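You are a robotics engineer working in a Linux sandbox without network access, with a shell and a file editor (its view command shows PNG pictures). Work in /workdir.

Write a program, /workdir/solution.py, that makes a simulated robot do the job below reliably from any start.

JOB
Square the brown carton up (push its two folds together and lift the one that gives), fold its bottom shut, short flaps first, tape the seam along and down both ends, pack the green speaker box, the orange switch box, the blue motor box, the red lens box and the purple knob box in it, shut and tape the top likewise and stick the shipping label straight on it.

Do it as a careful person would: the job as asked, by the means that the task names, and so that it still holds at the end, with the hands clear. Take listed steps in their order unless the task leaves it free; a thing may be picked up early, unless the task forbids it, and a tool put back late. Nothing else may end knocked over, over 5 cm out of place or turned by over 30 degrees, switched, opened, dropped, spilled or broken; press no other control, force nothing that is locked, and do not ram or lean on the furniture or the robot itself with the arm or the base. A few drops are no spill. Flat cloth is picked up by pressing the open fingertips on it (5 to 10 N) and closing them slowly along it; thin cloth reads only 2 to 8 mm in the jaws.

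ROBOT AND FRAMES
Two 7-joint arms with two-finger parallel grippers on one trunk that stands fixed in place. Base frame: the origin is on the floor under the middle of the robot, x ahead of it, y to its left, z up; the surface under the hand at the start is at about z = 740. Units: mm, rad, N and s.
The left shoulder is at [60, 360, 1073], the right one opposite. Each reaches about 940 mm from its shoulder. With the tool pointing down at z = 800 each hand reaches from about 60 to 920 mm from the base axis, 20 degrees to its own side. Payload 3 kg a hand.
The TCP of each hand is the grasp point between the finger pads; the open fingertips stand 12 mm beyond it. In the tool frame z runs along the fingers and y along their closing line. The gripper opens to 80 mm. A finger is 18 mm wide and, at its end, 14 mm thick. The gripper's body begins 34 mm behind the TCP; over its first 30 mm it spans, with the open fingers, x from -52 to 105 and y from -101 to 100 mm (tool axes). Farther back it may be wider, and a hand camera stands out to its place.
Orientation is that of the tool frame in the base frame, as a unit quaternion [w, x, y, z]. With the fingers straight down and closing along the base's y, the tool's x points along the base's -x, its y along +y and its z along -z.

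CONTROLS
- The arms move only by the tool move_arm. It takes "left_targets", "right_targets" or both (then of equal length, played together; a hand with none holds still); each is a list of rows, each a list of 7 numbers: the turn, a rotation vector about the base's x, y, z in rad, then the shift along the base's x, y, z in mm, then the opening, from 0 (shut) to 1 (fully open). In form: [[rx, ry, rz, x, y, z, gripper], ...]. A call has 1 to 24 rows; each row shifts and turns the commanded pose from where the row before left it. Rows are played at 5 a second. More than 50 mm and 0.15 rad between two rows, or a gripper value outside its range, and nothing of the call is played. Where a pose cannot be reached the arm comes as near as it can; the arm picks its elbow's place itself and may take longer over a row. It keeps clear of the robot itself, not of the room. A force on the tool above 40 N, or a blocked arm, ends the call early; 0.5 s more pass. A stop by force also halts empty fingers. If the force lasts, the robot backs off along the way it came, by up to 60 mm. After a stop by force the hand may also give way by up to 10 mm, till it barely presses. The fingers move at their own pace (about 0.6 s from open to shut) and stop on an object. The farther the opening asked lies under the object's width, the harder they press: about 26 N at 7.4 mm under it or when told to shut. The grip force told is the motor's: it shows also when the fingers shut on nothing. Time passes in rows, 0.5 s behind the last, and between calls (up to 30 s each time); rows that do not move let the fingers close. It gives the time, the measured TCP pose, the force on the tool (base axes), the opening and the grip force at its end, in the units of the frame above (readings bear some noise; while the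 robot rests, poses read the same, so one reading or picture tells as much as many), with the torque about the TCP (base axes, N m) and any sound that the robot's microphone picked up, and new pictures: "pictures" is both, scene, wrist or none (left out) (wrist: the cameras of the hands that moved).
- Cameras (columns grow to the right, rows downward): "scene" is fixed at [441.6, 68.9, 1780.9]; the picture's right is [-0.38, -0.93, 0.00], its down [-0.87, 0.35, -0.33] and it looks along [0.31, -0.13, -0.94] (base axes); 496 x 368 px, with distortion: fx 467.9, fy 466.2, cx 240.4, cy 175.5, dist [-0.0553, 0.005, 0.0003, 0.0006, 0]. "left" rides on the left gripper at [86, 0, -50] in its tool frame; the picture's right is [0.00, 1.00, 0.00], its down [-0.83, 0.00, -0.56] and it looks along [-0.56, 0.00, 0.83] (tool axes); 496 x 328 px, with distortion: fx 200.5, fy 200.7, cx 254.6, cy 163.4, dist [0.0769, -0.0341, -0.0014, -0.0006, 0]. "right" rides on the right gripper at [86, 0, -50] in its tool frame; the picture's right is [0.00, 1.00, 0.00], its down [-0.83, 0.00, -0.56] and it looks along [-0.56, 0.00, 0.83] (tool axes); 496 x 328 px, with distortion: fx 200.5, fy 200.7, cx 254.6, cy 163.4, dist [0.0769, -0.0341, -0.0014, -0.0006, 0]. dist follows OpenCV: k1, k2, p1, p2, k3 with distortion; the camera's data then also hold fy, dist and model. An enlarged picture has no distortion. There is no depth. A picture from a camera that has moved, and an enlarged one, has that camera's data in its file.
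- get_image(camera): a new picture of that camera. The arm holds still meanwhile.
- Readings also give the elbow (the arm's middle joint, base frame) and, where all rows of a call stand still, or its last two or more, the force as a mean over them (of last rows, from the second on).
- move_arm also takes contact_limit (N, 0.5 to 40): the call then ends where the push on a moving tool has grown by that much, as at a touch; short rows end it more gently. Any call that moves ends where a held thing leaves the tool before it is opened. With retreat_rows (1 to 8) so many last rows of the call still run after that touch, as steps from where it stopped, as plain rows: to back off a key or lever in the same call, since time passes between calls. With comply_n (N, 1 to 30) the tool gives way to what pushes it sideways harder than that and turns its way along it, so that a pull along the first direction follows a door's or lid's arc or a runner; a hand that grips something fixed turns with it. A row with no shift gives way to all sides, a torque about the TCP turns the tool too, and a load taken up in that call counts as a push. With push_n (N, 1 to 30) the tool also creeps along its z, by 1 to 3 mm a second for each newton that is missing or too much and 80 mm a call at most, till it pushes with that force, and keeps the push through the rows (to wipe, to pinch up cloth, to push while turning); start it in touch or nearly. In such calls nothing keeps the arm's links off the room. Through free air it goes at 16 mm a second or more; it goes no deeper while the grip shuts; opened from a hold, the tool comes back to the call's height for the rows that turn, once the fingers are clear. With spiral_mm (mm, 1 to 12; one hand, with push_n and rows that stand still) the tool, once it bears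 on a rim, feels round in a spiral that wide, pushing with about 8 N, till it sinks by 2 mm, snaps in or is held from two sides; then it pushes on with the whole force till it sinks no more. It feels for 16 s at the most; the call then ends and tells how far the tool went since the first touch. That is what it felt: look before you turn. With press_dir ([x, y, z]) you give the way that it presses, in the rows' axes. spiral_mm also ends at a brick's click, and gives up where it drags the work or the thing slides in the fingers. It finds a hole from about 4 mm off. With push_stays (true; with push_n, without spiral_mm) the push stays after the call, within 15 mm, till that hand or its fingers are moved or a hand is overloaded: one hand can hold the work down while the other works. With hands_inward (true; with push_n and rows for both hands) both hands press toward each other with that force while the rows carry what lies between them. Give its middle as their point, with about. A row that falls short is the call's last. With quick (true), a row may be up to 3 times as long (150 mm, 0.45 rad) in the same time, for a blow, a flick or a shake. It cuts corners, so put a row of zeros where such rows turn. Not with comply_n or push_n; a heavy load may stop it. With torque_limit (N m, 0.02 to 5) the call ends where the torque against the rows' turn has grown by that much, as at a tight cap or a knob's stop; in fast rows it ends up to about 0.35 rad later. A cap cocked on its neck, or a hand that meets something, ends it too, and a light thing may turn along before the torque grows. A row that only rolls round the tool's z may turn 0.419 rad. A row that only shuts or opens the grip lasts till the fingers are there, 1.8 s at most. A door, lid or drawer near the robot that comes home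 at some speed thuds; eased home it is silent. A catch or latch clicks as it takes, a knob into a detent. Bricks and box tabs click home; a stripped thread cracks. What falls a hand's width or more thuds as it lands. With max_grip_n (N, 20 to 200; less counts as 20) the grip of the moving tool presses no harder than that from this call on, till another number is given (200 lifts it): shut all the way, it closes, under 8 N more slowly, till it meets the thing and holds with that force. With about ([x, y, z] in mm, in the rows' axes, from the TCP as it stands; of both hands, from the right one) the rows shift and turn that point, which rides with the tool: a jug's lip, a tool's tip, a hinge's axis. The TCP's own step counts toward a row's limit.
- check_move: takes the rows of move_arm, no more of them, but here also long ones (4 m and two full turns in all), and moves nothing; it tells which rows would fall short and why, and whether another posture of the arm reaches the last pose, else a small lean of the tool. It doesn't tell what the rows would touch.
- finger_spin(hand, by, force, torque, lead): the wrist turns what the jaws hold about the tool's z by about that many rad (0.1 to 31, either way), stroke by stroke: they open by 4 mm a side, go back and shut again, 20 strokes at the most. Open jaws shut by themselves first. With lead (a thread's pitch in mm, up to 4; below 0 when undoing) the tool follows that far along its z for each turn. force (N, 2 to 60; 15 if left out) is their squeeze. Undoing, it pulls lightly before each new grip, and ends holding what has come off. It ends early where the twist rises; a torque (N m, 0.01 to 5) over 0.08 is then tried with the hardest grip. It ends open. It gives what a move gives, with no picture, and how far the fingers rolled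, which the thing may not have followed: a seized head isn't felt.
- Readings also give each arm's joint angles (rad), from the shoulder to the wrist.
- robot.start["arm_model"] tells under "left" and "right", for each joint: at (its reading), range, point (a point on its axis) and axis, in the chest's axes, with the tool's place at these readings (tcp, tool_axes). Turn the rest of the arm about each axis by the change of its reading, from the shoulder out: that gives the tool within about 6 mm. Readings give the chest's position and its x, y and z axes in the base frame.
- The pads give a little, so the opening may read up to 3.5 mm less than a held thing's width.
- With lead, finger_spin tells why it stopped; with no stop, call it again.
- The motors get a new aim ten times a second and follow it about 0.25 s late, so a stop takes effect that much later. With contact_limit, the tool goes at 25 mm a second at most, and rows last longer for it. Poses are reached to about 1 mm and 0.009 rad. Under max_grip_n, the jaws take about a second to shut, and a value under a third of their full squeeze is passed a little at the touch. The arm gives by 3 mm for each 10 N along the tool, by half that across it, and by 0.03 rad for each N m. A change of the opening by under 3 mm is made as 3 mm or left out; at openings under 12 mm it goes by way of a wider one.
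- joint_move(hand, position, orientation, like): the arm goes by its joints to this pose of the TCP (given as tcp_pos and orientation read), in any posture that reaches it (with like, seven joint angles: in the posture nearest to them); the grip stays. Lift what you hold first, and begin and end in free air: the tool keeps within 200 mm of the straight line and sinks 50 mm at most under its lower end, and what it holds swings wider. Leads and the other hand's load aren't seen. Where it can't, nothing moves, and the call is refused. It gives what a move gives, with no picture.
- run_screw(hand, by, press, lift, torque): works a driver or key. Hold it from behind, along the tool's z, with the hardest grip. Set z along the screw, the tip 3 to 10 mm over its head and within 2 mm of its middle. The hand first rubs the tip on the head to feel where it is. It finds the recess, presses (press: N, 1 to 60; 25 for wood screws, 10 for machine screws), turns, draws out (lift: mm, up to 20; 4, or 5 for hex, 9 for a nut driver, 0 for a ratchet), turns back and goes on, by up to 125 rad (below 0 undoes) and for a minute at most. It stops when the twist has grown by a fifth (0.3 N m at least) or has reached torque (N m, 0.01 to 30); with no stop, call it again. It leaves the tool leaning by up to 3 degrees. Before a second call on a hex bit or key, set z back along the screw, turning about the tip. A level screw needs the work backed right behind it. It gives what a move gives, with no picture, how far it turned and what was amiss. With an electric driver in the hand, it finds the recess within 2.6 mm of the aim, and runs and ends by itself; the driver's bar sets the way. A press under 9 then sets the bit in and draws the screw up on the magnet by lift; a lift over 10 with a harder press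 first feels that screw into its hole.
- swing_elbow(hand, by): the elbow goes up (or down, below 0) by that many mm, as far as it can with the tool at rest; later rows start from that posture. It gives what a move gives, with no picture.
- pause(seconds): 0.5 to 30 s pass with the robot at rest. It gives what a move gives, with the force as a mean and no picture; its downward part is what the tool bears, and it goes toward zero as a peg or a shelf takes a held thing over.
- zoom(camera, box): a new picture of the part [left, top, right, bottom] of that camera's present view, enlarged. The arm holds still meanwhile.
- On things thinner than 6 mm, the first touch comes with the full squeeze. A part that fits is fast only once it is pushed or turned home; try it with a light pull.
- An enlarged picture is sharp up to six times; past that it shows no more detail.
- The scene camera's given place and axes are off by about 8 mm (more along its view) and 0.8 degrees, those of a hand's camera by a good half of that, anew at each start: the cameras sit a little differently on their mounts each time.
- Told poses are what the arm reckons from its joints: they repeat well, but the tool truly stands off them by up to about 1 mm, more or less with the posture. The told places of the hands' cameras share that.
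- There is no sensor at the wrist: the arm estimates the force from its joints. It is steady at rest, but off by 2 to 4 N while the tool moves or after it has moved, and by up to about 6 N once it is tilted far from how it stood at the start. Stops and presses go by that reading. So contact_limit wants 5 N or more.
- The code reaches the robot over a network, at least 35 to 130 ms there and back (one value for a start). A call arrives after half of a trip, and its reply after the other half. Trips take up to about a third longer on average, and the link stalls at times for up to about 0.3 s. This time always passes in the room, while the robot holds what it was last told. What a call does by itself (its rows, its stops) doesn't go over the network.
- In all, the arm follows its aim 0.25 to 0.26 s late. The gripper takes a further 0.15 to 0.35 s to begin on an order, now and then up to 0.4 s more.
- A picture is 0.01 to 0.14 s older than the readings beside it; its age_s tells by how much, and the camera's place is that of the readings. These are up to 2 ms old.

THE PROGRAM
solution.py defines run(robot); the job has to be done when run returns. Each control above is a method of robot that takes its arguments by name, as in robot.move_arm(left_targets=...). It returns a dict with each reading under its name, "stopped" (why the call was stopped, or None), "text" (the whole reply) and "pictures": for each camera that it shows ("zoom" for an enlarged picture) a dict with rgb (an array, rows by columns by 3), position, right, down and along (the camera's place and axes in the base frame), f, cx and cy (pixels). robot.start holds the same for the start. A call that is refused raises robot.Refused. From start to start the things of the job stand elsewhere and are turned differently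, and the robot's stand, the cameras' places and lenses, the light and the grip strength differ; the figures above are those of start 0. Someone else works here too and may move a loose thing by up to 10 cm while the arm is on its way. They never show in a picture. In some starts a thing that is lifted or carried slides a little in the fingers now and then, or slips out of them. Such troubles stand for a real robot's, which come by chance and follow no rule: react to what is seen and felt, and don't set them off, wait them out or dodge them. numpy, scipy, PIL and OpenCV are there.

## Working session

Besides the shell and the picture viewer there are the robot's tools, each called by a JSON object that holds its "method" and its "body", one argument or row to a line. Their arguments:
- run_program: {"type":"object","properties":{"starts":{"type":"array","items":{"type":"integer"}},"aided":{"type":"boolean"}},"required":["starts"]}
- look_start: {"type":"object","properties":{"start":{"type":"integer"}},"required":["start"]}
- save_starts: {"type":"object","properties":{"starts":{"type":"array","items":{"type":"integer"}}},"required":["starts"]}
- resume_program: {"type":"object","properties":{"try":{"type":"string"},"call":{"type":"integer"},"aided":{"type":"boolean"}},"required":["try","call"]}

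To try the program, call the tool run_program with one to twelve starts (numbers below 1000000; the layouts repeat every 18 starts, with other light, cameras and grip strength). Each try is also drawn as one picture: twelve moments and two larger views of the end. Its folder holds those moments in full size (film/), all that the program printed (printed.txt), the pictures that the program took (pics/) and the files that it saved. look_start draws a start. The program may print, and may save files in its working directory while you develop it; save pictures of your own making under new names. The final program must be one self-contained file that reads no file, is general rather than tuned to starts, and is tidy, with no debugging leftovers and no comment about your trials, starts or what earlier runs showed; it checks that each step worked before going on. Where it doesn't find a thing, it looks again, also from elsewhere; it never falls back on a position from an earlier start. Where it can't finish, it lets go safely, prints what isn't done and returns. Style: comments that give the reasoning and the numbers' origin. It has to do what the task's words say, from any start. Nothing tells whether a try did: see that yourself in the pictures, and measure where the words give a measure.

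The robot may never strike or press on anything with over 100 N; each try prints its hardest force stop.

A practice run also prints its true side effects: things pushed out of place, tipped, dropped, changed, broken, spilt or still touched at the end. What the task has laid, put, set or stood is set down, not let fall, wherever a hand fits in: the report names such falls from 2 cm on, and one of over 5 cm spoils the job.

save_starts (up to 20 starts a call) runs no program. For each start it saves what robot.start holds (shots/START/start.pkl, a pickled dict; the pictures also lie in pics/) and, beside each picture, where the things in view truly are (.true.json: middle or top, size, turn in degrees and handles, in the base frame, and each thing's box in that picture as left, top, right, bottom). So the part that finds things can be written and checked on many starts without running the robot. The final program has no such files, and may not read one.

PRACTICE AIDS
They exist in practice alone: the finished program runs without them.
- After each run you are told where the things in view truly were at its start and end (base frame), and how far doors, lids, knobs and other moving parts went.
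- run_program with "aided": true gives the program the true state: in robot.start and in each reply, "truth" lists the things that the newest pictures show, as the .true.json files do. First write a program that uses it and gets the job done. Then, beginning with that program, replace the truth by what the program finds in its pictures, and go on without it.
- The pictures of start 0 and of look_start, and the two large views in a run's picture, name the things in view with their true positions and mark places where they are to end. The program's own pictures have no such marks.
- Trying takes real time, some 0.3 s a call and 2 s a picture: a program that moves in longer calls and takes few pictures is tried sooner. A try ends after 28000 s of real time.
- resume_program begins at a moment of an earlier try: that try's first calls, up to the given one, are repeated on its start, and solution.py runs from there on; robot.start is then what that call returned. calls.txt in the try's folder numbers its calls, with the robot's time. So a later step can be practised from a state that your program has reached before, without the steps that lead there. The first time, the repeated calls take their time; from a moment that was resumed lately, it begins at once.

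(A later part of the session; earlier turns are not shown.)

```bash
cd /workdir && cat src/e_boxes.py && for s in 4014 4021 4023 4026; do echo "=== $s"; grep -n -B6 -A4 '! .*\(40\|force\)' runs/080_start$s/log.txt | cut -c1-190 | head -60; done
```

```text
# ---------------------------------------------------------------- the boxes

BOXES = {"green": "speaker", "orange": "switch", "blue": "motor", "red": "lens", "purple": "knob"}
BOX_SIZE = 75.0, 50.0, 34.0
BOX_TOP = TABLE + BOX_SIZE[2]
BOX_PITCH = 23   # the hand's lean toward its camera, which lifts the camera over the carton's far wall
# A place in the carton is the grasp point along the seam, its height as the box is let go, and the hand's roll.
# Three boxes lie crosswise on the floor and two on top of them; the sixth place is a spare one.
# The hand is nearly as wide as the carton is long, so it rolls to reach toward an end.
FLOOR_PLACES = [(50, 787, 27), (-56, 791, -27), (0, 776, 0)]
TOP_PLACES = [(52, 819, 18), (-52, 820, -18), (0, 811, 0)]
# The least and the most x and y for a box's middle: on the table, beside the carton and short of the board at x = 850.
PARKING = (610, 220), (815, 378)


def box_shape(numbers, size=BOX_SIZE):
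    length, width, height = size
    return posed([block((-length / 2, length / 2), (-width / 2, width / 2), (TABLE, TABLE + height))], *numbers)


def find_box(view, colour, size=BOX_SIZE):
    """x, y and turn of the box of that colour on the table, and the share of its outline that fits."""
    best = None, 0.0
    for blob in blobs(cv2.dilate(coloured(view, colour).astype(np.uint8), np.ones((5, 5))), 150):
        middle = middle_of(view, blob, TABLE + size[2] * 0.55)
        # The board's pictures hold the same colours, but seem to lie beyond the arm's reach.
        if middle[0] > 450 and middle[1] < 650 and np.linalg.norm(level(middle - SHOULDER["left"])) < 970:
            # The hull closes over the white print.
            hull = cv2.convexHull(cv2.findNonZero(filled(view, [blob]) & coloured(view, colour)))
            found, share = best_fit([view], [filled(view, [hull])], lambda numbers: box_shape(numbers, size),
                                    [(*middle[:2], yaw) for yaw in (0, 60, 120)], 0.9)
            if share:
                best = best_of([best, (found, share * in_sight(view, box_shape(found, size)[0]))])
    return best


def find_box_any_way_up(view, colour):
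    """The same, with the box's length, width and height after its turn. Lying flat wins a near tie."""
    fits = [(size, *find_box(view, colour, size)) for size in (BOX_SIZE, (75.0, 34.0, 50.0), (50.0, 34.0, 75.0))]
    return best_of([(np.r_[found, size], share - 0.1 * (size != BOX_SIZE)) for size, found, share in fits if share])


def still_there(view, colour, box):
    """Whether the box's colour lies inside the outline that it should have, give or take 6 mm."""
    corners = box_shape(box)[0]
    exact, wider = (silhouette(view, corners + np.sign(corners - corners.mean(axis=0)) * grow) > 0 for grow in (0, 6))
    mask = coloured(view, colour) & view.known
    mask &= filled(view, [blob for blob in blobs(mask) if np.any(filled(view, [blob]) & exact)]) > 0
    return np.sum(mask & exact) > 0.1 * np.sum(exact) and np.sum(mask & ~wider) < 0.03 * np.sum(exact)


def is_packed(view, colour, carton):
    """Whether the colour shows inside the carton's walls."""
    corners = block((-HALF_LONG, HALF_LONG), (-HALF_WIDE, HALF_WIDE), (0, SHORT_HINGE))
    inside = vec(*[carton.at(*corner) for corner in corners])
    return bool(blobs(silhouette(view, inside) & coloured(view, colour), 120))


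def is_bare(view, carton, along, width):
    """Whether no box shows on a strip across the carton's floor. A box's colour covers a tenth of it or more."""
    corners = block((along - width / 2, along + width / 2), (-30, 45), (2 * BOARD + BOX_SIZE[2] - carton.foot,))
    strip = vec(*[carton.at(*corner) for corner in corners])
    return all(share_of(coloured(view, colour), view, strip) < 0.04 for colour in BOXES)


def camera_side(place, line):
    """Of the two ways along a line, the one to which the left wrist can turn its camera at that place."""
    middle = bearing_of(level(place) - SHOULDER["left"]) + 55
    return heading(middle + wrap(line - middle, 180))


def box_grasp(box, up=0):
    """The jaws close across the box's width, just under its top, so that the fingers need little room in the carton."""
    return level(box, BOX_TOP - 4 + up), upright(camera_side(box, box[2]), BOX_PITCH)


def likely_grasps(box):
    """A box that is slid or set down turns by a few degrees, which may swap the camera's side."""
    return [box_grasp(box + (0, 0, twist)) for twist in (-4, 4)]


def box_reach(box):
    """How far from the shoulder the wrist has to go for the box."""
    return max(np.linalg.norm(wrist_from_shoulder("left", *grasp)) for grasp in likely_grasps(box))


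def under_flaps(box, carton, spare):
    """Whether the hand that takes the box would meet one of the carton's spread flaps."""
    body = np.vstack([block((-20, 20), np.linspace(-101, 101, 9), (-36, -110)), block((-52, 111), (0,), (-50,))])
    body = np.vstack([point + body @ axes.T for point, axes in likely_grasps(box)]) - carton.centre
    along, far = abs(body @ carton.along) - HALF_LONG, abs(body @ carton.far) - HALF_WIDE
    return np.any((np.minimum(along, far) < spare) & (np.maximum(along, far) < FLAP + spare))


def nuisance(box, carton):
    """What a box costs where it lies, in mm of sliding: very much on the ground that the carton needs,
    and much where it could not simply be taken once the carton stands open."""
    return 10000 * (box[1] < 225) + 1500 * (box_reach(box) > 770 or under_flaps(box, carton, 12))


def overlap(one, size, other, other_size):
    """Whether two oblongs (x, y, turn) of these sizes share any ground."""
    return cv2.rotatedRectangleIntersection((one[:2].tolist(), size, one[2]),
                                            (other[:2].tolist(), other_size, other[2]))[0] > 0


def crowds(box, other):
    """Whether two boxes lie within 10 mm of each other, or one lies where the open jaws go for the other."""
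    body, jaws = (85, 60), (44, 112)
    return any(overlap(box, one, other, two) for one, two in ((body, body), (jaws, body), (body, jaws)))


def sliding_hand(box, way):
    """Where the fingertips press on a box to slide it, and the hand's axes. The table grips so well that the box
    tips unless it is pressed behind its middle. The fingertips trail: pushed ahead or sideways, they dig in."""
    arm = level(level(box) - unit(way) * 14 - SHOULDER["left"])
    reach = min(np.linalg.norm(arm), 902)
    point = level(SHOULDER["left"] + unit(arm) * reach, BOX_TOP)
    if unit(arm) @ unit(way) < -0.7:   # toward the shoulder, the hand leans out as far as the reach asks
        return point, upright(unit(arm), np.interp(reach, (650, 800, 870, 900), (10, 33, 41, 48)))
    side = camera_side(box, bearing_of(way))
    return point, upright(side, -10 * np.sign(side @ way))


def way_to_room(box, others, carton):
    """The cost and the way of the best slide, often none, after which the box is within reach and the jaws fit round it.
    The cost is in mm of sliding: a bump into another box is bad, a bad end is worse, and the rest is ruled out."""
    def cost(way):
        moved, length = box + way, np.linalg.norm(way)
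        bad = [2 * (box_reach(moved) > (755 if length else 775)),
               carton is not None and under_flaps(moved, carton, 12 if length else 0),
               any(overlap(moved, (30, 110 if length else 100), other, BOX_SIZE[:2]) for other in others)]
        if not length:
            return 400 * sum(bad)
        astray = np.any(moved[:2] < np.minimum(box[:2], PARKING[0])) or np.any(moved[:2] > np.maximum(box[:2], PARKING[1]))
        point, axes = sliding_hand(box, way)
        too_far = any(np.linalg.norm(wrist_from_shoulder("left", end + EZ * 12, axes)) > 778 for end in (point, point + way))
        bumps = sum(any(overlap(box + way * part, (85, 60), other, BOX_SIZE[:2]) for part in (0.33, 0.67, 1))
                    for other in others)
        return length + 250 * bumps + 400 * sum(bad) + 2000 * (astray or too_far)

    best = cost(np.zeros(3)), np.zeros(3)
    for length, angle in itertools.product(range(20, 261, 15), range(0, 360, 15)):
        if length < best[0]:
            best = min(best, (cost(heading(angle) * length), heading(angle) * length), key=lambda pair: pair[0])
    return best


def parking_moves(boxes, carton):
    """A list of (colour, new place) that gets the boxes out of the way: the cheapest of many random plans,
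    each of which packs the boxes toward another corner of the table's near left part."""
    (least_x, least_y), (most_x, most_y) = PARKING
    most_y = max(most_y, *(box[1] for box in boxes.values()))   # the table reaches as far as a box lies
    places = [(nuisance(place, carton), place)
              for place in block(range(most_x, least_x + 10, -10), np.arange(most_y, least_y, -10), (SEAM - 90,))]
    at_first = {colour: nuisance(box, carton) for colour, box in boxes.items()}
    chance, best = np.random.default_rng(0), (sum(at_first.values()), [])
    for draw in range(300):
        corner = heading(chance.uniform(0, 180))
        places.sort(key=lambda pair: pair[0] - pair[1] @ corner)
        lying, left_over, moves, cost = dict(boxes), dict(at_first), [], 0
        for colour in [*chance.permutation(list(boxes)), *chance.permutation(list(boxes))]:
            # The later draws also move boxes that are not in the way, which makes room for others.
            if cost < best[0] and any(left_over.values()) and (left_over[colour] or chance.random() < draw / 500):
                others = [lying[other] for other in lying if other != colour]
                free = next((pair for pair in places if not any(crowds(pair[1], other) for other in others)), None)
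                if free and free[0] < max(1, left_over[colour]):
                    cost += 60 + way_to_room(lying[colour], others, None)[0]   # a move counts as 60 mm of sliding
                    left_over[colour], lying[colour] = free
                    moves.append((str(colour), lying[colour]))
        best = min(best, (cost + sum(left_over.values()), moves), key=lambda pair: pair[0])
    if best[0] >= 10000:
        raise Trouble("there is no room to put the boxes aside")
    return best[1]


def over_box(arms, box):
    """Go high over a place, with the wrist turned so that it reaches both the boxes and the carton."""
    axes = upright(heading(bearing_of(level(box) - SHOULDER["left"]) + 25), BOX_PITCH)
    arms.posture("left", within_span("left", level(box, BOX_TOP + 180), axes), axes, (0.1, 0.4, 0.1, 1.6, -0.2, 1.4, -2.2))


def drag(arms, axes, first, press, *way):
    """Feel for a box's top with the lower edge of the fingertips, press mm deeper, and go on by the way's offsets."""
    def pose(up):
        return placed(first + EZ * up, axes, vec(-9 * np.sign(axes[2, 0]), 0, 12), 0.15)

    arms.one("left", (within_span("left", *pose(120)[:2]), axes, 0.15), pose(20), pose(6))
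    if not arms.one("left", pose(-7), step=2.5, contact_limit=8, may_stop=True):
        arms.shift("left", EZ * -press, step=2.5); say(arms, 'dragging')
        arms.one("left", *[(arms.aim["left"][0] + offset, axes) for offset in way], step=5, contact_limit=22, may_stop=True); say(arms, 'dragged')
    arms.rise("left", 950)


def slide_box(arms, box, way):
    """Press on the box's top with some 12 N and slide it."""
    point, axes = sliding_hand(box, way)
    if np.linalg.norm(level(point - SHOULDER["left"])) > 850:
        way = unit(way) * min(np.linalg.norm(way), 100)   # so far out, the wrist bends for no longer a slide
    drag(arms, axes, point, 6, way)


def lay_box_flat(arms, box, height):
    """Press on the top of a box that stands on a narrow side, 7 mm from its edge, and draw it over that edge."""
    out = camera_side(box, box[2] + 90)
    edge, arm = level(box, TABLE) - out * BOX_SIZE[2] / 2, out * 7 + EZ * height
    arc = [turn(np.cross(out, EZ), angle) @ arm - arm for angle in range(5, 56, 5)]
    drag(arms, upright(out, BOX_PITCH), edge + arm, 2.5, *arc)


def grasp_box(arms, eyes, colour, box):
    """Come down on the box, with a last look from just above it, and shut the jaws on it."""
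    arms.one("left", box_grasp(box, 130) + (0.85,), box_grasp(box, 45))
    if not still_there(eyes.view("left"), colour, box):
        raise Trouble("the %s box has moved" % colour)
    arms.one("left", box_grasp(box, 22))
    arms.one("left", box_grasp(box), step=10, contact_limit=10)
    arms.set_grip("left", 0)
    if abs(arms.width("left") - BOX_SIZE[1]) > 6:
        raise Trouble("the fingers missed the %s box" % colour)


def set_box_down(arms, *places):
    """Set the box on the first of the places where no other one is felt under it. Gives that place."""
    for place in places:
        arms.one("left", (level(arms.aim["left"][0], max(arms.aim["left"][0][2], BOX_TOP + 55)), None))
        arms.one("left", box_grasp(place, arms.aim["left"][0][2] - BOX_TOP), box_grasp(place, 45))
        arms.one("left", box_grasp(place, 1), step=5, contact_limit=10, may_stop=True)
        if not arms.holds("left", 40) or arms.position("left")[2] < BOX_TOP + 16:
            break
    arms.set_grip("left", 0.85)
    arms.one("left", box_grasp(place, 170))
    return place


def in_carton(carton, place, height=None):
    """The waypoint at or over a place. It lies beyond the seam, which keeps the leaning hand off the near wall."""
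    along, lowest, roll = place
    point = level(carton.at(along, 13 if roll else 17, 0), height or lowest)
    return point, turn(carton.far, roll) @ upright(carton.far, BOX_PITCH)


def put_in(arms, carton, place):
    """Lower the box into the carton until it is at its place or rests on something, and let go."""
    arms.one("left", in_carton(carton, place, 950), in_carton(carton, place, 885))
    arms.one("left", in_carton(carton, place), step=8, contact_limit=12, may_stop=True); say(arms, 'down', arms.position('left'), arms.width('left'))
    if arms.holds("left", 40) and arms.position("left")[2] > place[1] + 22:
        raise Trouble("something in the carton is in the box's way")
    arms.set_grip("left", 0.74)
    arms.rise("left", 960)


def widen_gap(arms, carton):
    """Open the jaws in the carton's middle: that pushes the boxes there toward the ends."""
    axes = upright(carton.far, BOX_PITCH)
    point = level(carton.at(0, 17, 0), 782)
    arms.one("left", (point + EZ * 140, axes, 0), (point, axes))
    for grip in (0.3, 0.6, 0.9):
        arms.set_grip("left", grip)
    say(arms, 'widened', arms.width('left'))
    arms.set_grip("left", 0.6)
    arms.shift("left", EZ * 170)
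=== 4014
6-38 search L [0.8 0.5 0.2] R [-0.3  0.5 -1. ]  green box (array([775.9, 307.4,   7.5,  75. ,  50. ,  34. ]), 1.0)
7-38 green L [0.8 0.5 0.2] R [-0.3  0.5 -1. ]  [775.9 307.4   7.5] None [0. 0. 0.]
8-53 search L [ 1.3 -0.1 -0.6] R [0.6 0.9 0.7]  orange box (array([644.5,  29.9,  52.1,  75. ,  50. ,  34. ]), 1.0)
9-53 orange L [ 1.3 -0.1 -0.6] R [0.6 0.9 0.7]  [644.5  29.9  52.1] None [0. 0. 0.]
10-68 search L [1.6 0.9 1.5] R [1.3 1.2 1.3]  blue box (array([908.7, 164.7,  73.9,  75. ,  50. ,  34. ]), 1.0)
< truncated lines 271-327 >
....6 -0.3] R [-1.2 -0.2  0.7]  [731.8 200.4  12.7] None [0. 0. 0.]
6-38 search L [0.5 1.8 0. ] R [ 0.  -0.1 -0.4]  purple box (array([866.3, 365.4, -33. ,  75. ,  50. ,  34. ]), 1.0)
7-38 purple L [0.5 1.8 0. ] R [ 0.  -0.1 -0.4]  [866.3 365.4 -33. ] None [-35.4 -35.4   0. ]
8:   ! 41 stopped in row 6 (left hand): the force on the tool changed by as much as was asked; the commanded pose now li []
9-      left [876.6 375.1 789.1] F [-0.4  3.7  1.1] T [-0.4 -0.1 -0.4] q -0.35 1.15 0.38 1.28 -0.99 0.23 -2.5
10-      right [ 670.  -300.3 1060.2] F [ 0.6  0.8 -1.3] T [ 0.  -0.1 -0.1] q 0.02 0.2 0.08 1.83 -0.02 1.1 0.11
11-42 dragging L [-3.3  4.3  9.3] R [ 0.5  0.8 -1.2] 
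12-43 dragged L [6.5 5.2 9.1] R [-1.3 -0.3 -1.4] 
13-48 search L [ 0.9 -0.6  1.2] R [ 1.   1.3 -0.5]  purple box (array([841.9, 338.8, -32.8,  75. ,  50. ,  34. ]), 1.0)
14-48 purple L [ 0.9 -0.6  1.2] R [ 1.   1.3 -0.5]  [841.9 338.8 -32.8] None [-19.3  -5.2   0. ]
15:   ! 51 stopped in row 6 (left hand): the force on the tool changed by as much as was asked; the commanded pose now li []
16-      left [856.5 342.3 789. ] F [0.  2.2 0.6] T [-0.3 -0.1 -0.3] q -0.33 1.09 0.39 1.38 -0.99 0.24 -2.49
17-      right [ 669.8 -300.3 1060. ] F [ 0.2 -0.9 -1.3] T [-0.  -0.3 -0.1] q 0.02 0.2 0.08 1.83 -0.02 1.1 0.11
18-52 dragging L [-3.   2.8  9.5] R [ 0.3 -0.9 -1.2] 
19-53 dragged L [3.9 1.6 9.4] R [-0.7 -1.  -0.9] 
--
128-578 bare L [ 0.9  0.2 -1.3] R [ 1.  -0.1 -0.8]  [(0, 776, 0)]
129-581 search L [ 0.3 -0.3 -3.2] R [ 0.3  0.5 -0.9]  blue box (array([720.3, -16.3, 110.5,  75. ,  34. ,  50. ]), 0.5808510638297872)
130-583 search L [ 0.3  0.7 -1.9] R [ 0.6 -0.5 -1.3]  blue box (array([720.3, -16.3, 110.5,  75. ,  34. ,  50. ]), 0.5808510638297872)
131-585 search L [ 0.9  1.7 -2.2] R [-0.1  0.4 -1.1]  blue box (array([738.7,  98.8, 106.2,  75. ,  50. ,  34. ]), 0.6274509803921569)
132-587 search L [ 0.6  1.4 -2.1] R [-0.4 -0.3 -1.5]  blue box (array([671.7,   0.8, 112.8,  75. ,  50. ,  34. ]), 0.7368421052631579)
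133-587 blue L [ 0.6  1.4 -2.1] R [-0.4 -0.3 -1.5]  [671.7   0.8 112.8] None [-47.9 178.7   0. ]
134:   ! 589 stopped in row 8 (left hand): the force on the tool passed its limit at 40 N (the readings are from after the  []
135-      left [679.2 -14.2 816.1] F [-0.7  2.7  2. ] T [-0.   0.  -0.2] q 0.0 0.9 0.58 1.68 -0.95 0.47 -2.54
136-      right [ 644.5 -392.5 1081.3] F [ 0.5  0.4 -0.1] T [ 0.  -0.  -0.1] q -0.17 0.12 0.02 1.91 0.34 1.16 -1.77
137-Drawing back: a move was cut short (stopped in row 8 (left hand): the force on the tool passed its limit at 40 N (the readings are from after the stop); the commanded pose is now the mea
138-603 see L [ 0.8  0.9 -1.8] R [ 1.4  0.  -0.4]  0 [669.6 -96.1 111.5 -66.7 -61.3 -50.7 -51.6] 0.88 
139-610 bare L [ 1.2  0.8 -0.8] R [ 1.  -1.4 -0.6]  [(0, 776, 0)]
140-613 search L [ 0.1  1.2 -1.9] R [ 0.2  0.6 -1.1]  blue box (array([630.4, 186.4,  34.5,  75. ,  50. ,  34. ]), 1.0)
141-613 blue L [ 0.1  1.2 -1.9] R [ 0.2  0.6 -1.1]  [630.4 186.4  34.5] None [12.9 48.3  0. ]
142:   ! 616 stopped in row 5 (left hand): the force on the tool changed by as much as was asked; the commanded pose now li []
143-      left [625.5 165.8 787.5] F [-1.2  3.  -1.7] T [-0.3 -0.1 -0. ] q -0.25 0.7 0.54 2.01 -0.33 0.55 -1.37
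144-      right [ 644.2 -391.4 1080.8] F [ 0.1 -0.4 -0.4] T [ 0.1 -0.2 -0.2] q -0.16 0.11 0.02 1.91 0.34 1.16 -1.76
145-617 dragging L [-6.5  2.6 11.4] R [ 0.2 -0.7 -0.1] 
146-618 dragged L [ 0.  -3.  11.2] R [ 1.2 -1.1  0.1] 
=== 4023
4-23 search L [ 0.5 -0.2  0.2] R [-0.8  0.7  0.9]  red box (array([754.2, 339.6,  91.8,  75. ,  50. ,  34. ]), 1.0)
5-23 red L [ 0.5 -0.2  0.2] R [-0.8  0.7  0.9]  [754.2 339.6  91.8] None [0. 0. 0.]
6-38 search L [ 1.2  0.2 -0.8] R [-0.9 -0.1  0.8]  blue box (array([715.7, 139.3,  93.2,  75. ,  50. ,  34. ]), 1.0)
7-38 blue L [ 1.2  0.2 -0.8] R [-0.9 -0.1  0.8]  [715.7 139.3  93.2] None [0. 0. 0.]
8-53 search L [0.4 0.8 0.5] R [-0.5 -0.5  1.1]  purple box (array([834. , 114.5,  75.7,  75. ,  50. ,  34. ]), 1.0)
9-53 purple L [0.4 0.8 0.5] R [-0.5 -0.5  1.1]  [834.  114.5  75.7] None [-67.2  67.2   0. ]
10:   ! 56 stopped in row 6 (left hand): the force on the tool changed by as much as was asked; the commanded pose now li []
11-      left [843.6 104.5 789.1] F [1.1 0.6 1.9] T [-0.2  0.1  0.2] q 0.0 1.17 0.36 1.25 -0.95 0.22 -2.53
12-      right [ 670.3 -300.  1060.1] F [-0.5  0.2  0.7] T [ 0.  -0.1 -0.1] q 0.01 0.21 0.09 1.83 -0.02 1.1 0.11
13-57 dragging L [-2.7  2.5 10.2] R [-0.6  0.3  0.9] 
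14:   ! 58 stopped in row 18 (left hand): the force on the tool passed its limit at 40 N (the readings are from after the []
15-      left [789.8 158.8 789.1] F [0.1 0.9 3.1] T [-0.1  0.1  0.2] q 0.02 0.97 0.16 1.57 -1.09 -0.01 -2.3
16-      right [ 670.2 -299.9 1060.2] F [-0.9  0.3  0.7] T [ 0.1 -0.1 -0.1] q 0.01 0.2 0.09 1.83 -0.02 1.1 0.11
17-58 dragged L [0.1 0.9 3.1] R [-0.9  0.3  0.7] 
18-63 search L [ 0.3  0.5 -0.2] R [-0.2  0.5  0. ]  purple box (array([805.9, 144. ,  76.3,  75. ,  50. ,  34. ]), 1.0)
19-63 purple L [ 0.3  0.5 -0.2] R [-0.2  0.5  0. ]  [805.9 144.   76.3] None [-35.4  35.4   0. ]
20:   ! 66 stopped in row 6 (left hand): the force on the tool changed by as much as was asked; the commanded pose now li []
21-      left [817.4 133.9 788.9] F [-0.7  0.8  1.5] T [-0.1  0.1  0.1] q -0.11 1.09 0.44 1.4 -1.06 0.27 -2.46
22-      right [ 670.3 -300.  1060.1] F [0.1 1.  0.9] T [-0.1  0.  -0.1] q 0.01 0.21 0.09 1.83 -0.02 1.1 0.11
23-67 dragging L [-1.8  2.6 10. ] R [0.1 1.1 1.1] 
24-68 dragged L [ 3.8 -3.9  8.6] R [0.  1.1 1.1] 
--
113-508 pulled L [ 0.8 -1.  -0.9] R [-2.   2.2  0.6] 
114-Drawing back: the green box lay under the carton's flaps
115-523 see L [-0.6 -1.5  1.3] R [-2.2 -0.1  0.9]  0 [671.5 -97.4 112.  -64.2 -65.2 -53.6 -53.3] 0.92 
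116-530 bare L [1.4 0.5 0.2] R [-1.6 -0.3  1.7]  [(50, 787, 27), (-56, 791, -27), (0, 776, 0)]
117-533 search L [ 0.8 -0.2 -0.3] R [-0.9 -1.7  1. ]  green box (array([769.3, 219.3,  20.9,  75. ,  50. ,  34. ]), 1.0)
118-533 green L [ 0.8 -0.2 -0.3] R [-0.9 -1.7  1. ]  [769.3 219.3  20.9] None [-35.   0.   0.]
119:   ! 536 stopped in row 6 (left hand): the force on the tool changed by as much as was asked; the commanded pose now li []
120-      left [786.7 217.9 788.7] F [0.  0.4 0.1] T [-0.   0.2  0.1] q -0.28 0.97 0.5 1.6 -0.98 0.37 -2.51
121-      right [ 645.5 -393.5 1080.8] F [ 0.3 -0.6  1.1] T [-0.1 -0.1  0.1] q -0.18 0.12 0.04 1.91 0.34 1.15 -1.77
122-537 dragging L [-3.2  1.4 10.5] R [ 0.1 -0.6  1.2] 
123-538 dragged L [2.4 0.2 9.3] R [ 0.  -0.7  0.9] 
124-543 search L [ 0.2 -0.7 -0.5] R [ 0.3 -0.7  1.1]  green box (array([740.1, 219.1,  20. ,  75. ,  50. ,  34. ]), 1.0)
125-543 green L [ 0.2 -0.7 -0.5] R [ 0.3 -0.7  1.1]  [740.1 219.1  20. ] None [-110.    0.    0.]
126:   ! 546 stopped in row 6 (left hand): the force on the tool changed by as much as was asked; the commanded pose now li []
127-      left [758.4 217.8 788.2] F [0.8 0.4 0.9] T [-0.1  0.4  0.1] q -0.28 0.91 0.5 1.7 -0.9 0.4 -2.56
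128-      right [ 645.5 -393.5 1080.8] F [ 0.7 -0.2  1.4] T [0.  0.  0.1] q -0.18 0.12 0.04 1.91 0.34 1.15 -1.77
129-547 dragging L [-2.5  2.1 11.3] R [ 0.8 -0.1  1.2] 
130-548 dragged L [ 5.7  0.4 11.3] R [ 1.8 -0.5  1. ] 
--
150-632 bare L [ 1.8  0.8 -0.3] R [-1.  -1.   1.6]  [(0, 776, 0)]
151-636 widened L [1.5 0.9 0.3] R [-1.1 -1.1  1.2]  72.0
152-640 bare L [ 0.3  1.4 -1.2] R [-1.5 -0.5  0.3]  [(0, 776, 0)]
153-644 search L [ 0.1 -2.2 -0.3] R [ 0.2 -0.6  0.4]  red box (array([815.5, 378.6,  25.6,  75. ,  50. ,  34. ]), 1.0)
154-644 red L [ 0.1 -2.2 -0.3] R [ 0.2 -0.6  0.4]  [815.5 378.6  25.6] None [0. 0. 0.]
155-652 glance L [ 0.5  0.5 -0.7] R [ 1.4 -1.   0.5]  [670.8 -97.  112.  -62.6 -62.6 -50.4 -54.2] 0.86 
156:   ! 654 stopped in row 14 (left hand): the force on the tool changed by as much as was asked; the commanded pose now l []
157-      left [686.3 -92.  786.1] F [ 0.5 -0.7  1.4] T [0.1 0.3 0.1] q 0.35 1.1 0.49 1.24 -1.05 0.91 -1.51
158-      right [ 646.1 -392.3 1081. ] F [ 1.3 -0.5  0.6] T [-0.   0.1  0.1] q -0.17 0.12 0.03 1.9 0.33 1.16 -1.77
159-654 down L [ 0.5 -0.7  1.4] R [ 1.3 -0.5  0.6]  [686.3 -92.  786.1] 49.0
160-658 bare L [ 1.8  0.  -0.8] R [ 0.8 -0.3  0.2]  []
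161-662 search L [ 0.  -0.5 -0.3] R [ 0.2 -1.5  0.1]  purple box (array([761.8, 291.8,  19.3,  75. ,  50. ,  34. ]), 1.0)
162-662 purple L [ 0.  -0.5 -0.3] R [ 0.2 -1.5  0.1]  [761.8 291.8  19.3] None [0. 0. 0.]
163-670 glance L [ 2.4  1.2 -0.7] R [0.4 0.8 1.4]  [670.9 -97.2 111.9 -63.1 -62.4 -50.3 -54.6] 0.92 
164:   ! 672 stopped in row 8 (left hand): the force on the tool changed by as much as was asked; the commanded pose now li []
165-      left [663.9 -44.7 844.3] F [0.5 0.2 1.2] T [0.1 0.2 0. ] q 0.28 1.01 0.64 1.29 -1.1 1.31 -1.63
166-      right [ 646.4 -392.1 1081.2] F [ 0.5 -0.6  1.3] T [-0.   0.1  0. ] q -0.17 0.12 0.03 1.9 0.33 1.16 -1.77
167-672 down L [0.5 0.2 1.2] R [ 0.5 -0.6  1.3]  [663.9 -44.7 844.3] 49.0
168-Drawing back: something in the carton is in the box's way
=== 4026
1-== step 0 from call 0 t 0.0
2-survey label [ 872.1 -245.2    0.1] None gun [ 584.8 -439.7   10.5] None flat [701.7  64.5 -90. ] {'green': array([650.4, 311.8,  63.5]), 'orange': array([639.9, 418.6,  78.3]), 'blue': ar
3-== step 1 from call 17 t 12.2
4-23 search L [-1.5  0.5 -0.5] R [ 0.5 -0.1 -0.4]  blue box (array([837.9, 367.2, -55.1,  75. ,  50. ,  34. ]), 1.0)
5-23 blue L [-1.5  0.5 -0.5] R [ 0.5 -0.1 -0.4]  [837.9 367.2 -55.1] None [-95.   0.   0.]
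6:   ! 26 stopped in row 6 (left hand): the force on the tool changed by as much as was asked; the commanded pose now li []
7-      left [852.8 367.  788.8] F [-0.5 -1.3 -0.8] T [ 0.1 -0.   0.3] q -0.35 1.07 0.37 1.4 -0.95 0.24 -2.51
8-      right [ 670.  -300.1 1059.8] F [ 0.9  0.  -0.4] T [-0.2  0.3 -0.2] q -0.0 0.2 0.11 1.83 -0.02 1.1 0.11
9-27 dragging L [-3.5 -1.1  8.2] R [ 0.8 -0.1 -0.5] 
10-28 dragged L [4.  0.6 5.1] R [ 0.7 -0.1 -0.4] 
11-33 search L [ 0.3  0.9 -2.5] R [ 0.8 -0.7 -0.6]  blue box (array([781.1, 366.4, -51.4,  75. ,  50. ,  34. ]), 1.0)
12-33 blue L [ 0.3  0.9 -2.5] R [ 0.8 -0.7 -0.6]  [781.1 366.4 -51.4] None [-33.8   9.1   0. ]
13:   ! 36 stopped in row 6 (left hand): the force on the tool changed by as much as was asked; the commanded pose now li []
14-      left [798.9 362.2 788.6] F [-0.9 -0.7 -0.4] T [ 0.1 -0.   0.2] q -0.53 1.0 0.57 1.6 -1.07 0.41 -2.47
15-      right [ 670.  -300.1 1059.8] F [ 1.8 -0.6 -0.7] T [ 0.1  0.2 -0.5] q -0.0 0.2 0.11 1.83 -0.02 1.1 0.11
16-37 dragging L [-4.8  0.4  9.5] R [ 1.9 -0.6 -0.7] 
17-38 dragged L [ 1.6 -2.3 11.2] R [ 2.  -0.5 -0.8] 
--
117-539 search L [-1.   1.6 -1. ] R [ 1.  -0.2  0.5]  green box (array([649.9, 310.8,  63. ,  75. ,  50. ,  34. ]), 1.0)
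118-539 green L [-1.   1.6 -1. ] R [ 1.  -0.2  0.5]  [649.9 310.8  63. ] None [0. 0. 0.]
119-547 INJECT L [-1.4  1.6 -1.2] R [ 1.3 -1.   1. ]  green 67 46
120-Drawing back: injected green 67 46
121-559 see L [-1.   0.5 -1.4] R [ 0.5 -0.4  0.1]  0 [645.2  -0.9 114.7 -64.9 -65.3 -54.6 -52.2] 0.94 
122-566 bare L [-1.1  1.3 -0.8] R [ 1.2 -1.  -0.3]  [(-56, 791, -27), (0, 776, 0)]
123:   ! 567 stopped in row 6 (left hand): the force on the tool passed its limit at 40 N (the readings are from after the  []
124-      left [661.5   5.7 794.9] F [-1.4  0.2  3.2] T [ 0.1 -0.1  0.2] q 0.25 0.83 0.37 1.66 -1.02 0.7 -1.42
125-      right [ 670.2 -300.3 1060.4] F [1.1 0.  0.1] T [ 0.   0.  -0.3] q 0.09 0.2 0.01 1.83 0.0 1.11 0.1
126-Drawing back: a move was cut short (stopped in row 6 (left hand): the force on the tool passed its limit at 40 N (the readings are from after the stop); the commanded pose is now the mea
127-580 see L [-1.5  0.6  0.1] R [ 1.4 -0.9  0.4]  0 [645.4  -1.  114.7 -65.  -65.5 -54.1 -52.4] 0.95 
128-587 bare L [-1.5  1.1 -2.6] R [ 2.4 -1.  -0.6]  [(-56, 791, -27), (0, 776, 0)]
129-590 search L [0.6 2.  1.4] R [1.5 0.2 0.9]  orange box (array([640.3, 418.7,  77.4,  75. ,  50. ,  34. ]), 1.0)
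130-590 orange L [0.6 2.  1.4] R [1.5 0.2 0.9]  [640.3 418.7  77.4] None [0. 0. 0.]
131-598 glance L [-1.2 -1.6 -2.3] R [1.4 0.  0.3]  [646.1  -1.2 114.3 -63.7 -62.9 -54.  -53. ] 0.88 
132:   ! 600 stopped in row 8 (left hand): the force on the tool changed by as much as was asked; the commanded pose now li []
133-      left [681.  -46.4 836.4] F [-1.4  0.   0. ] T [ 0.1 -0.1  0.1] q 0.24 0.82 0.31 1.66 -1.29 0.25 -1.02
134-      right [ 619.4 -296.5 1081.1] F [1.6 0.4 0. ] T [-0.1  0.1 -0.3] q -0.03 0.02 0.06 2.04 0.35 1.07 -1.62
135-600 down L [-1.4  0.   0. ] R [1.6 0.4 0. ]  [681.  -46.4 836.4] 49.8
136:   ! 604 stopped in row 9 (left hand): the force on the tool changed by as much as was asked; the commanded pose now li []
137-      left [640.5 418.1 770.2] F [-0.9 -0.6  0.1] T [-0.  -0.1  0.1] q -0.2 0.62 0.13 2.05 -1.0 0.55 -1.0
138-      right [ 619.2 -296.5 1081. ] F [1.6 0.  0.3] T [ 0.3  0.2 -0. ] q -0.03 0.02 0.06 2.04 0.35 1.07 -1.62
139-Drawing back: something in the carton is in the box's way
140-619 see L [-0.4  0.9 -0.4] R [ 0.9 -1.2  0.2]  0 [644.9  -1.1 114.6 -65.4 -65.3 -54.8 -52. ] 0.94 
141-626 bare L [-0.8  0.3 -1.8] R [ 0.8 -1.4  0.3]  [(-56, 791, -27), (0, 776, 0)]
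142-629 search L [ 0.2  1.3 -0.2] R [ 0.2 -0.5  1.4]  orange box (array([641.8, 418.1,  77.4,  75. ,  50. ,  34. ]), 1.0)
143-629 orange L [ 0.2  1.3 -0.2] R [ 0.2 -0.5  1.4]  [641.8 418.1  77.4] None [0. 0. 0.]
144-637 glance L [-1.   2.3 -0.9] R [ 0.2 -0.6 -1. ]  [646.   -1.  114.1 -64.1 -62.5 -54.2 -52.5] 0.85 
145:   ! 639 stopped in row 8 (left hand): the force on the tool changed by as much as was asked; the commanded pose now li []
146-      left [660.6   5.7 836.3] F [-0.5  1.1 -0.1] T [-0.2 -0.1  0.1] q 0.16 0.77 0.48 1.7 -1.04 0.77 -1.43
147-      right [ 619.6 -296.6 1081. ] F [ 0.9 -0.6 -0.2] T [ 0.2  0.1 -0.2] q -0.01 0.02 0.04 2.04 0.36 1.07 -1.62
148-639 down L [-0.5  1.1 -0.1] R [ 0.9 -0.6 -0.2]  [660.6   5.7 836.3] 49.8
149-Drawing back: something in the carton is in the box's way
150-658 see L [-0.7  0.3  0. ] R [ 2.4  0.3 -0.2]  0 [644.8  -0.9 114.8 -65.  -65.5 -54.6 -52.2] 0.93 
151-665 bare L [-0.5  1.  -1.1] R [ 0.2  0.5 -0.4]  [(-56, 791, -27), (0, 776, 0)]
152-668 search L [-1.3  0.7 -0.5] R [ 0.2 -0.3  0.6]  orange box (array([642.4, 418.3,  76.4,  75. ,  50. ,  34. ]), 1.0)
153-668 orange L [-1.3  0.7 -0.5] R [ 0.2 -0.3  0.6]  [642.4 418.3  76.4] None [0. 0. 0.]
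154-676 glance L [-2.1  0.1 -2.6] R [ 0.7 -0.6 -0.2]  [645.9  -1.  114.1 -64.  -62.8 -54.1 -52.6] 0.87 
155:   ! 678 stopped in row 8 (left hand): the force on the tool changed by as much as was asked; the commanded pose now li []
156-      left [680.  -45.2 836.3] F [-2.6  0.  -0.7] T [ 0.1 -0.4  0.1] q 0.25 0.82 0.3 1.67 -1.29 0.24 -1.02
157-      right [ 619.2 -296.8 1080.9] F [ 0.7 -1.1  0.2] T [ 0.2  0.1 -0.3] q -0.0 0.02 0.03 2.04 0.35 1.07 -1.63
158-678 down L [-2.6  0.  -0.7] R [ 0.7 -1.1  0.2]  [680.  -45.2 836.3] 49.8
```

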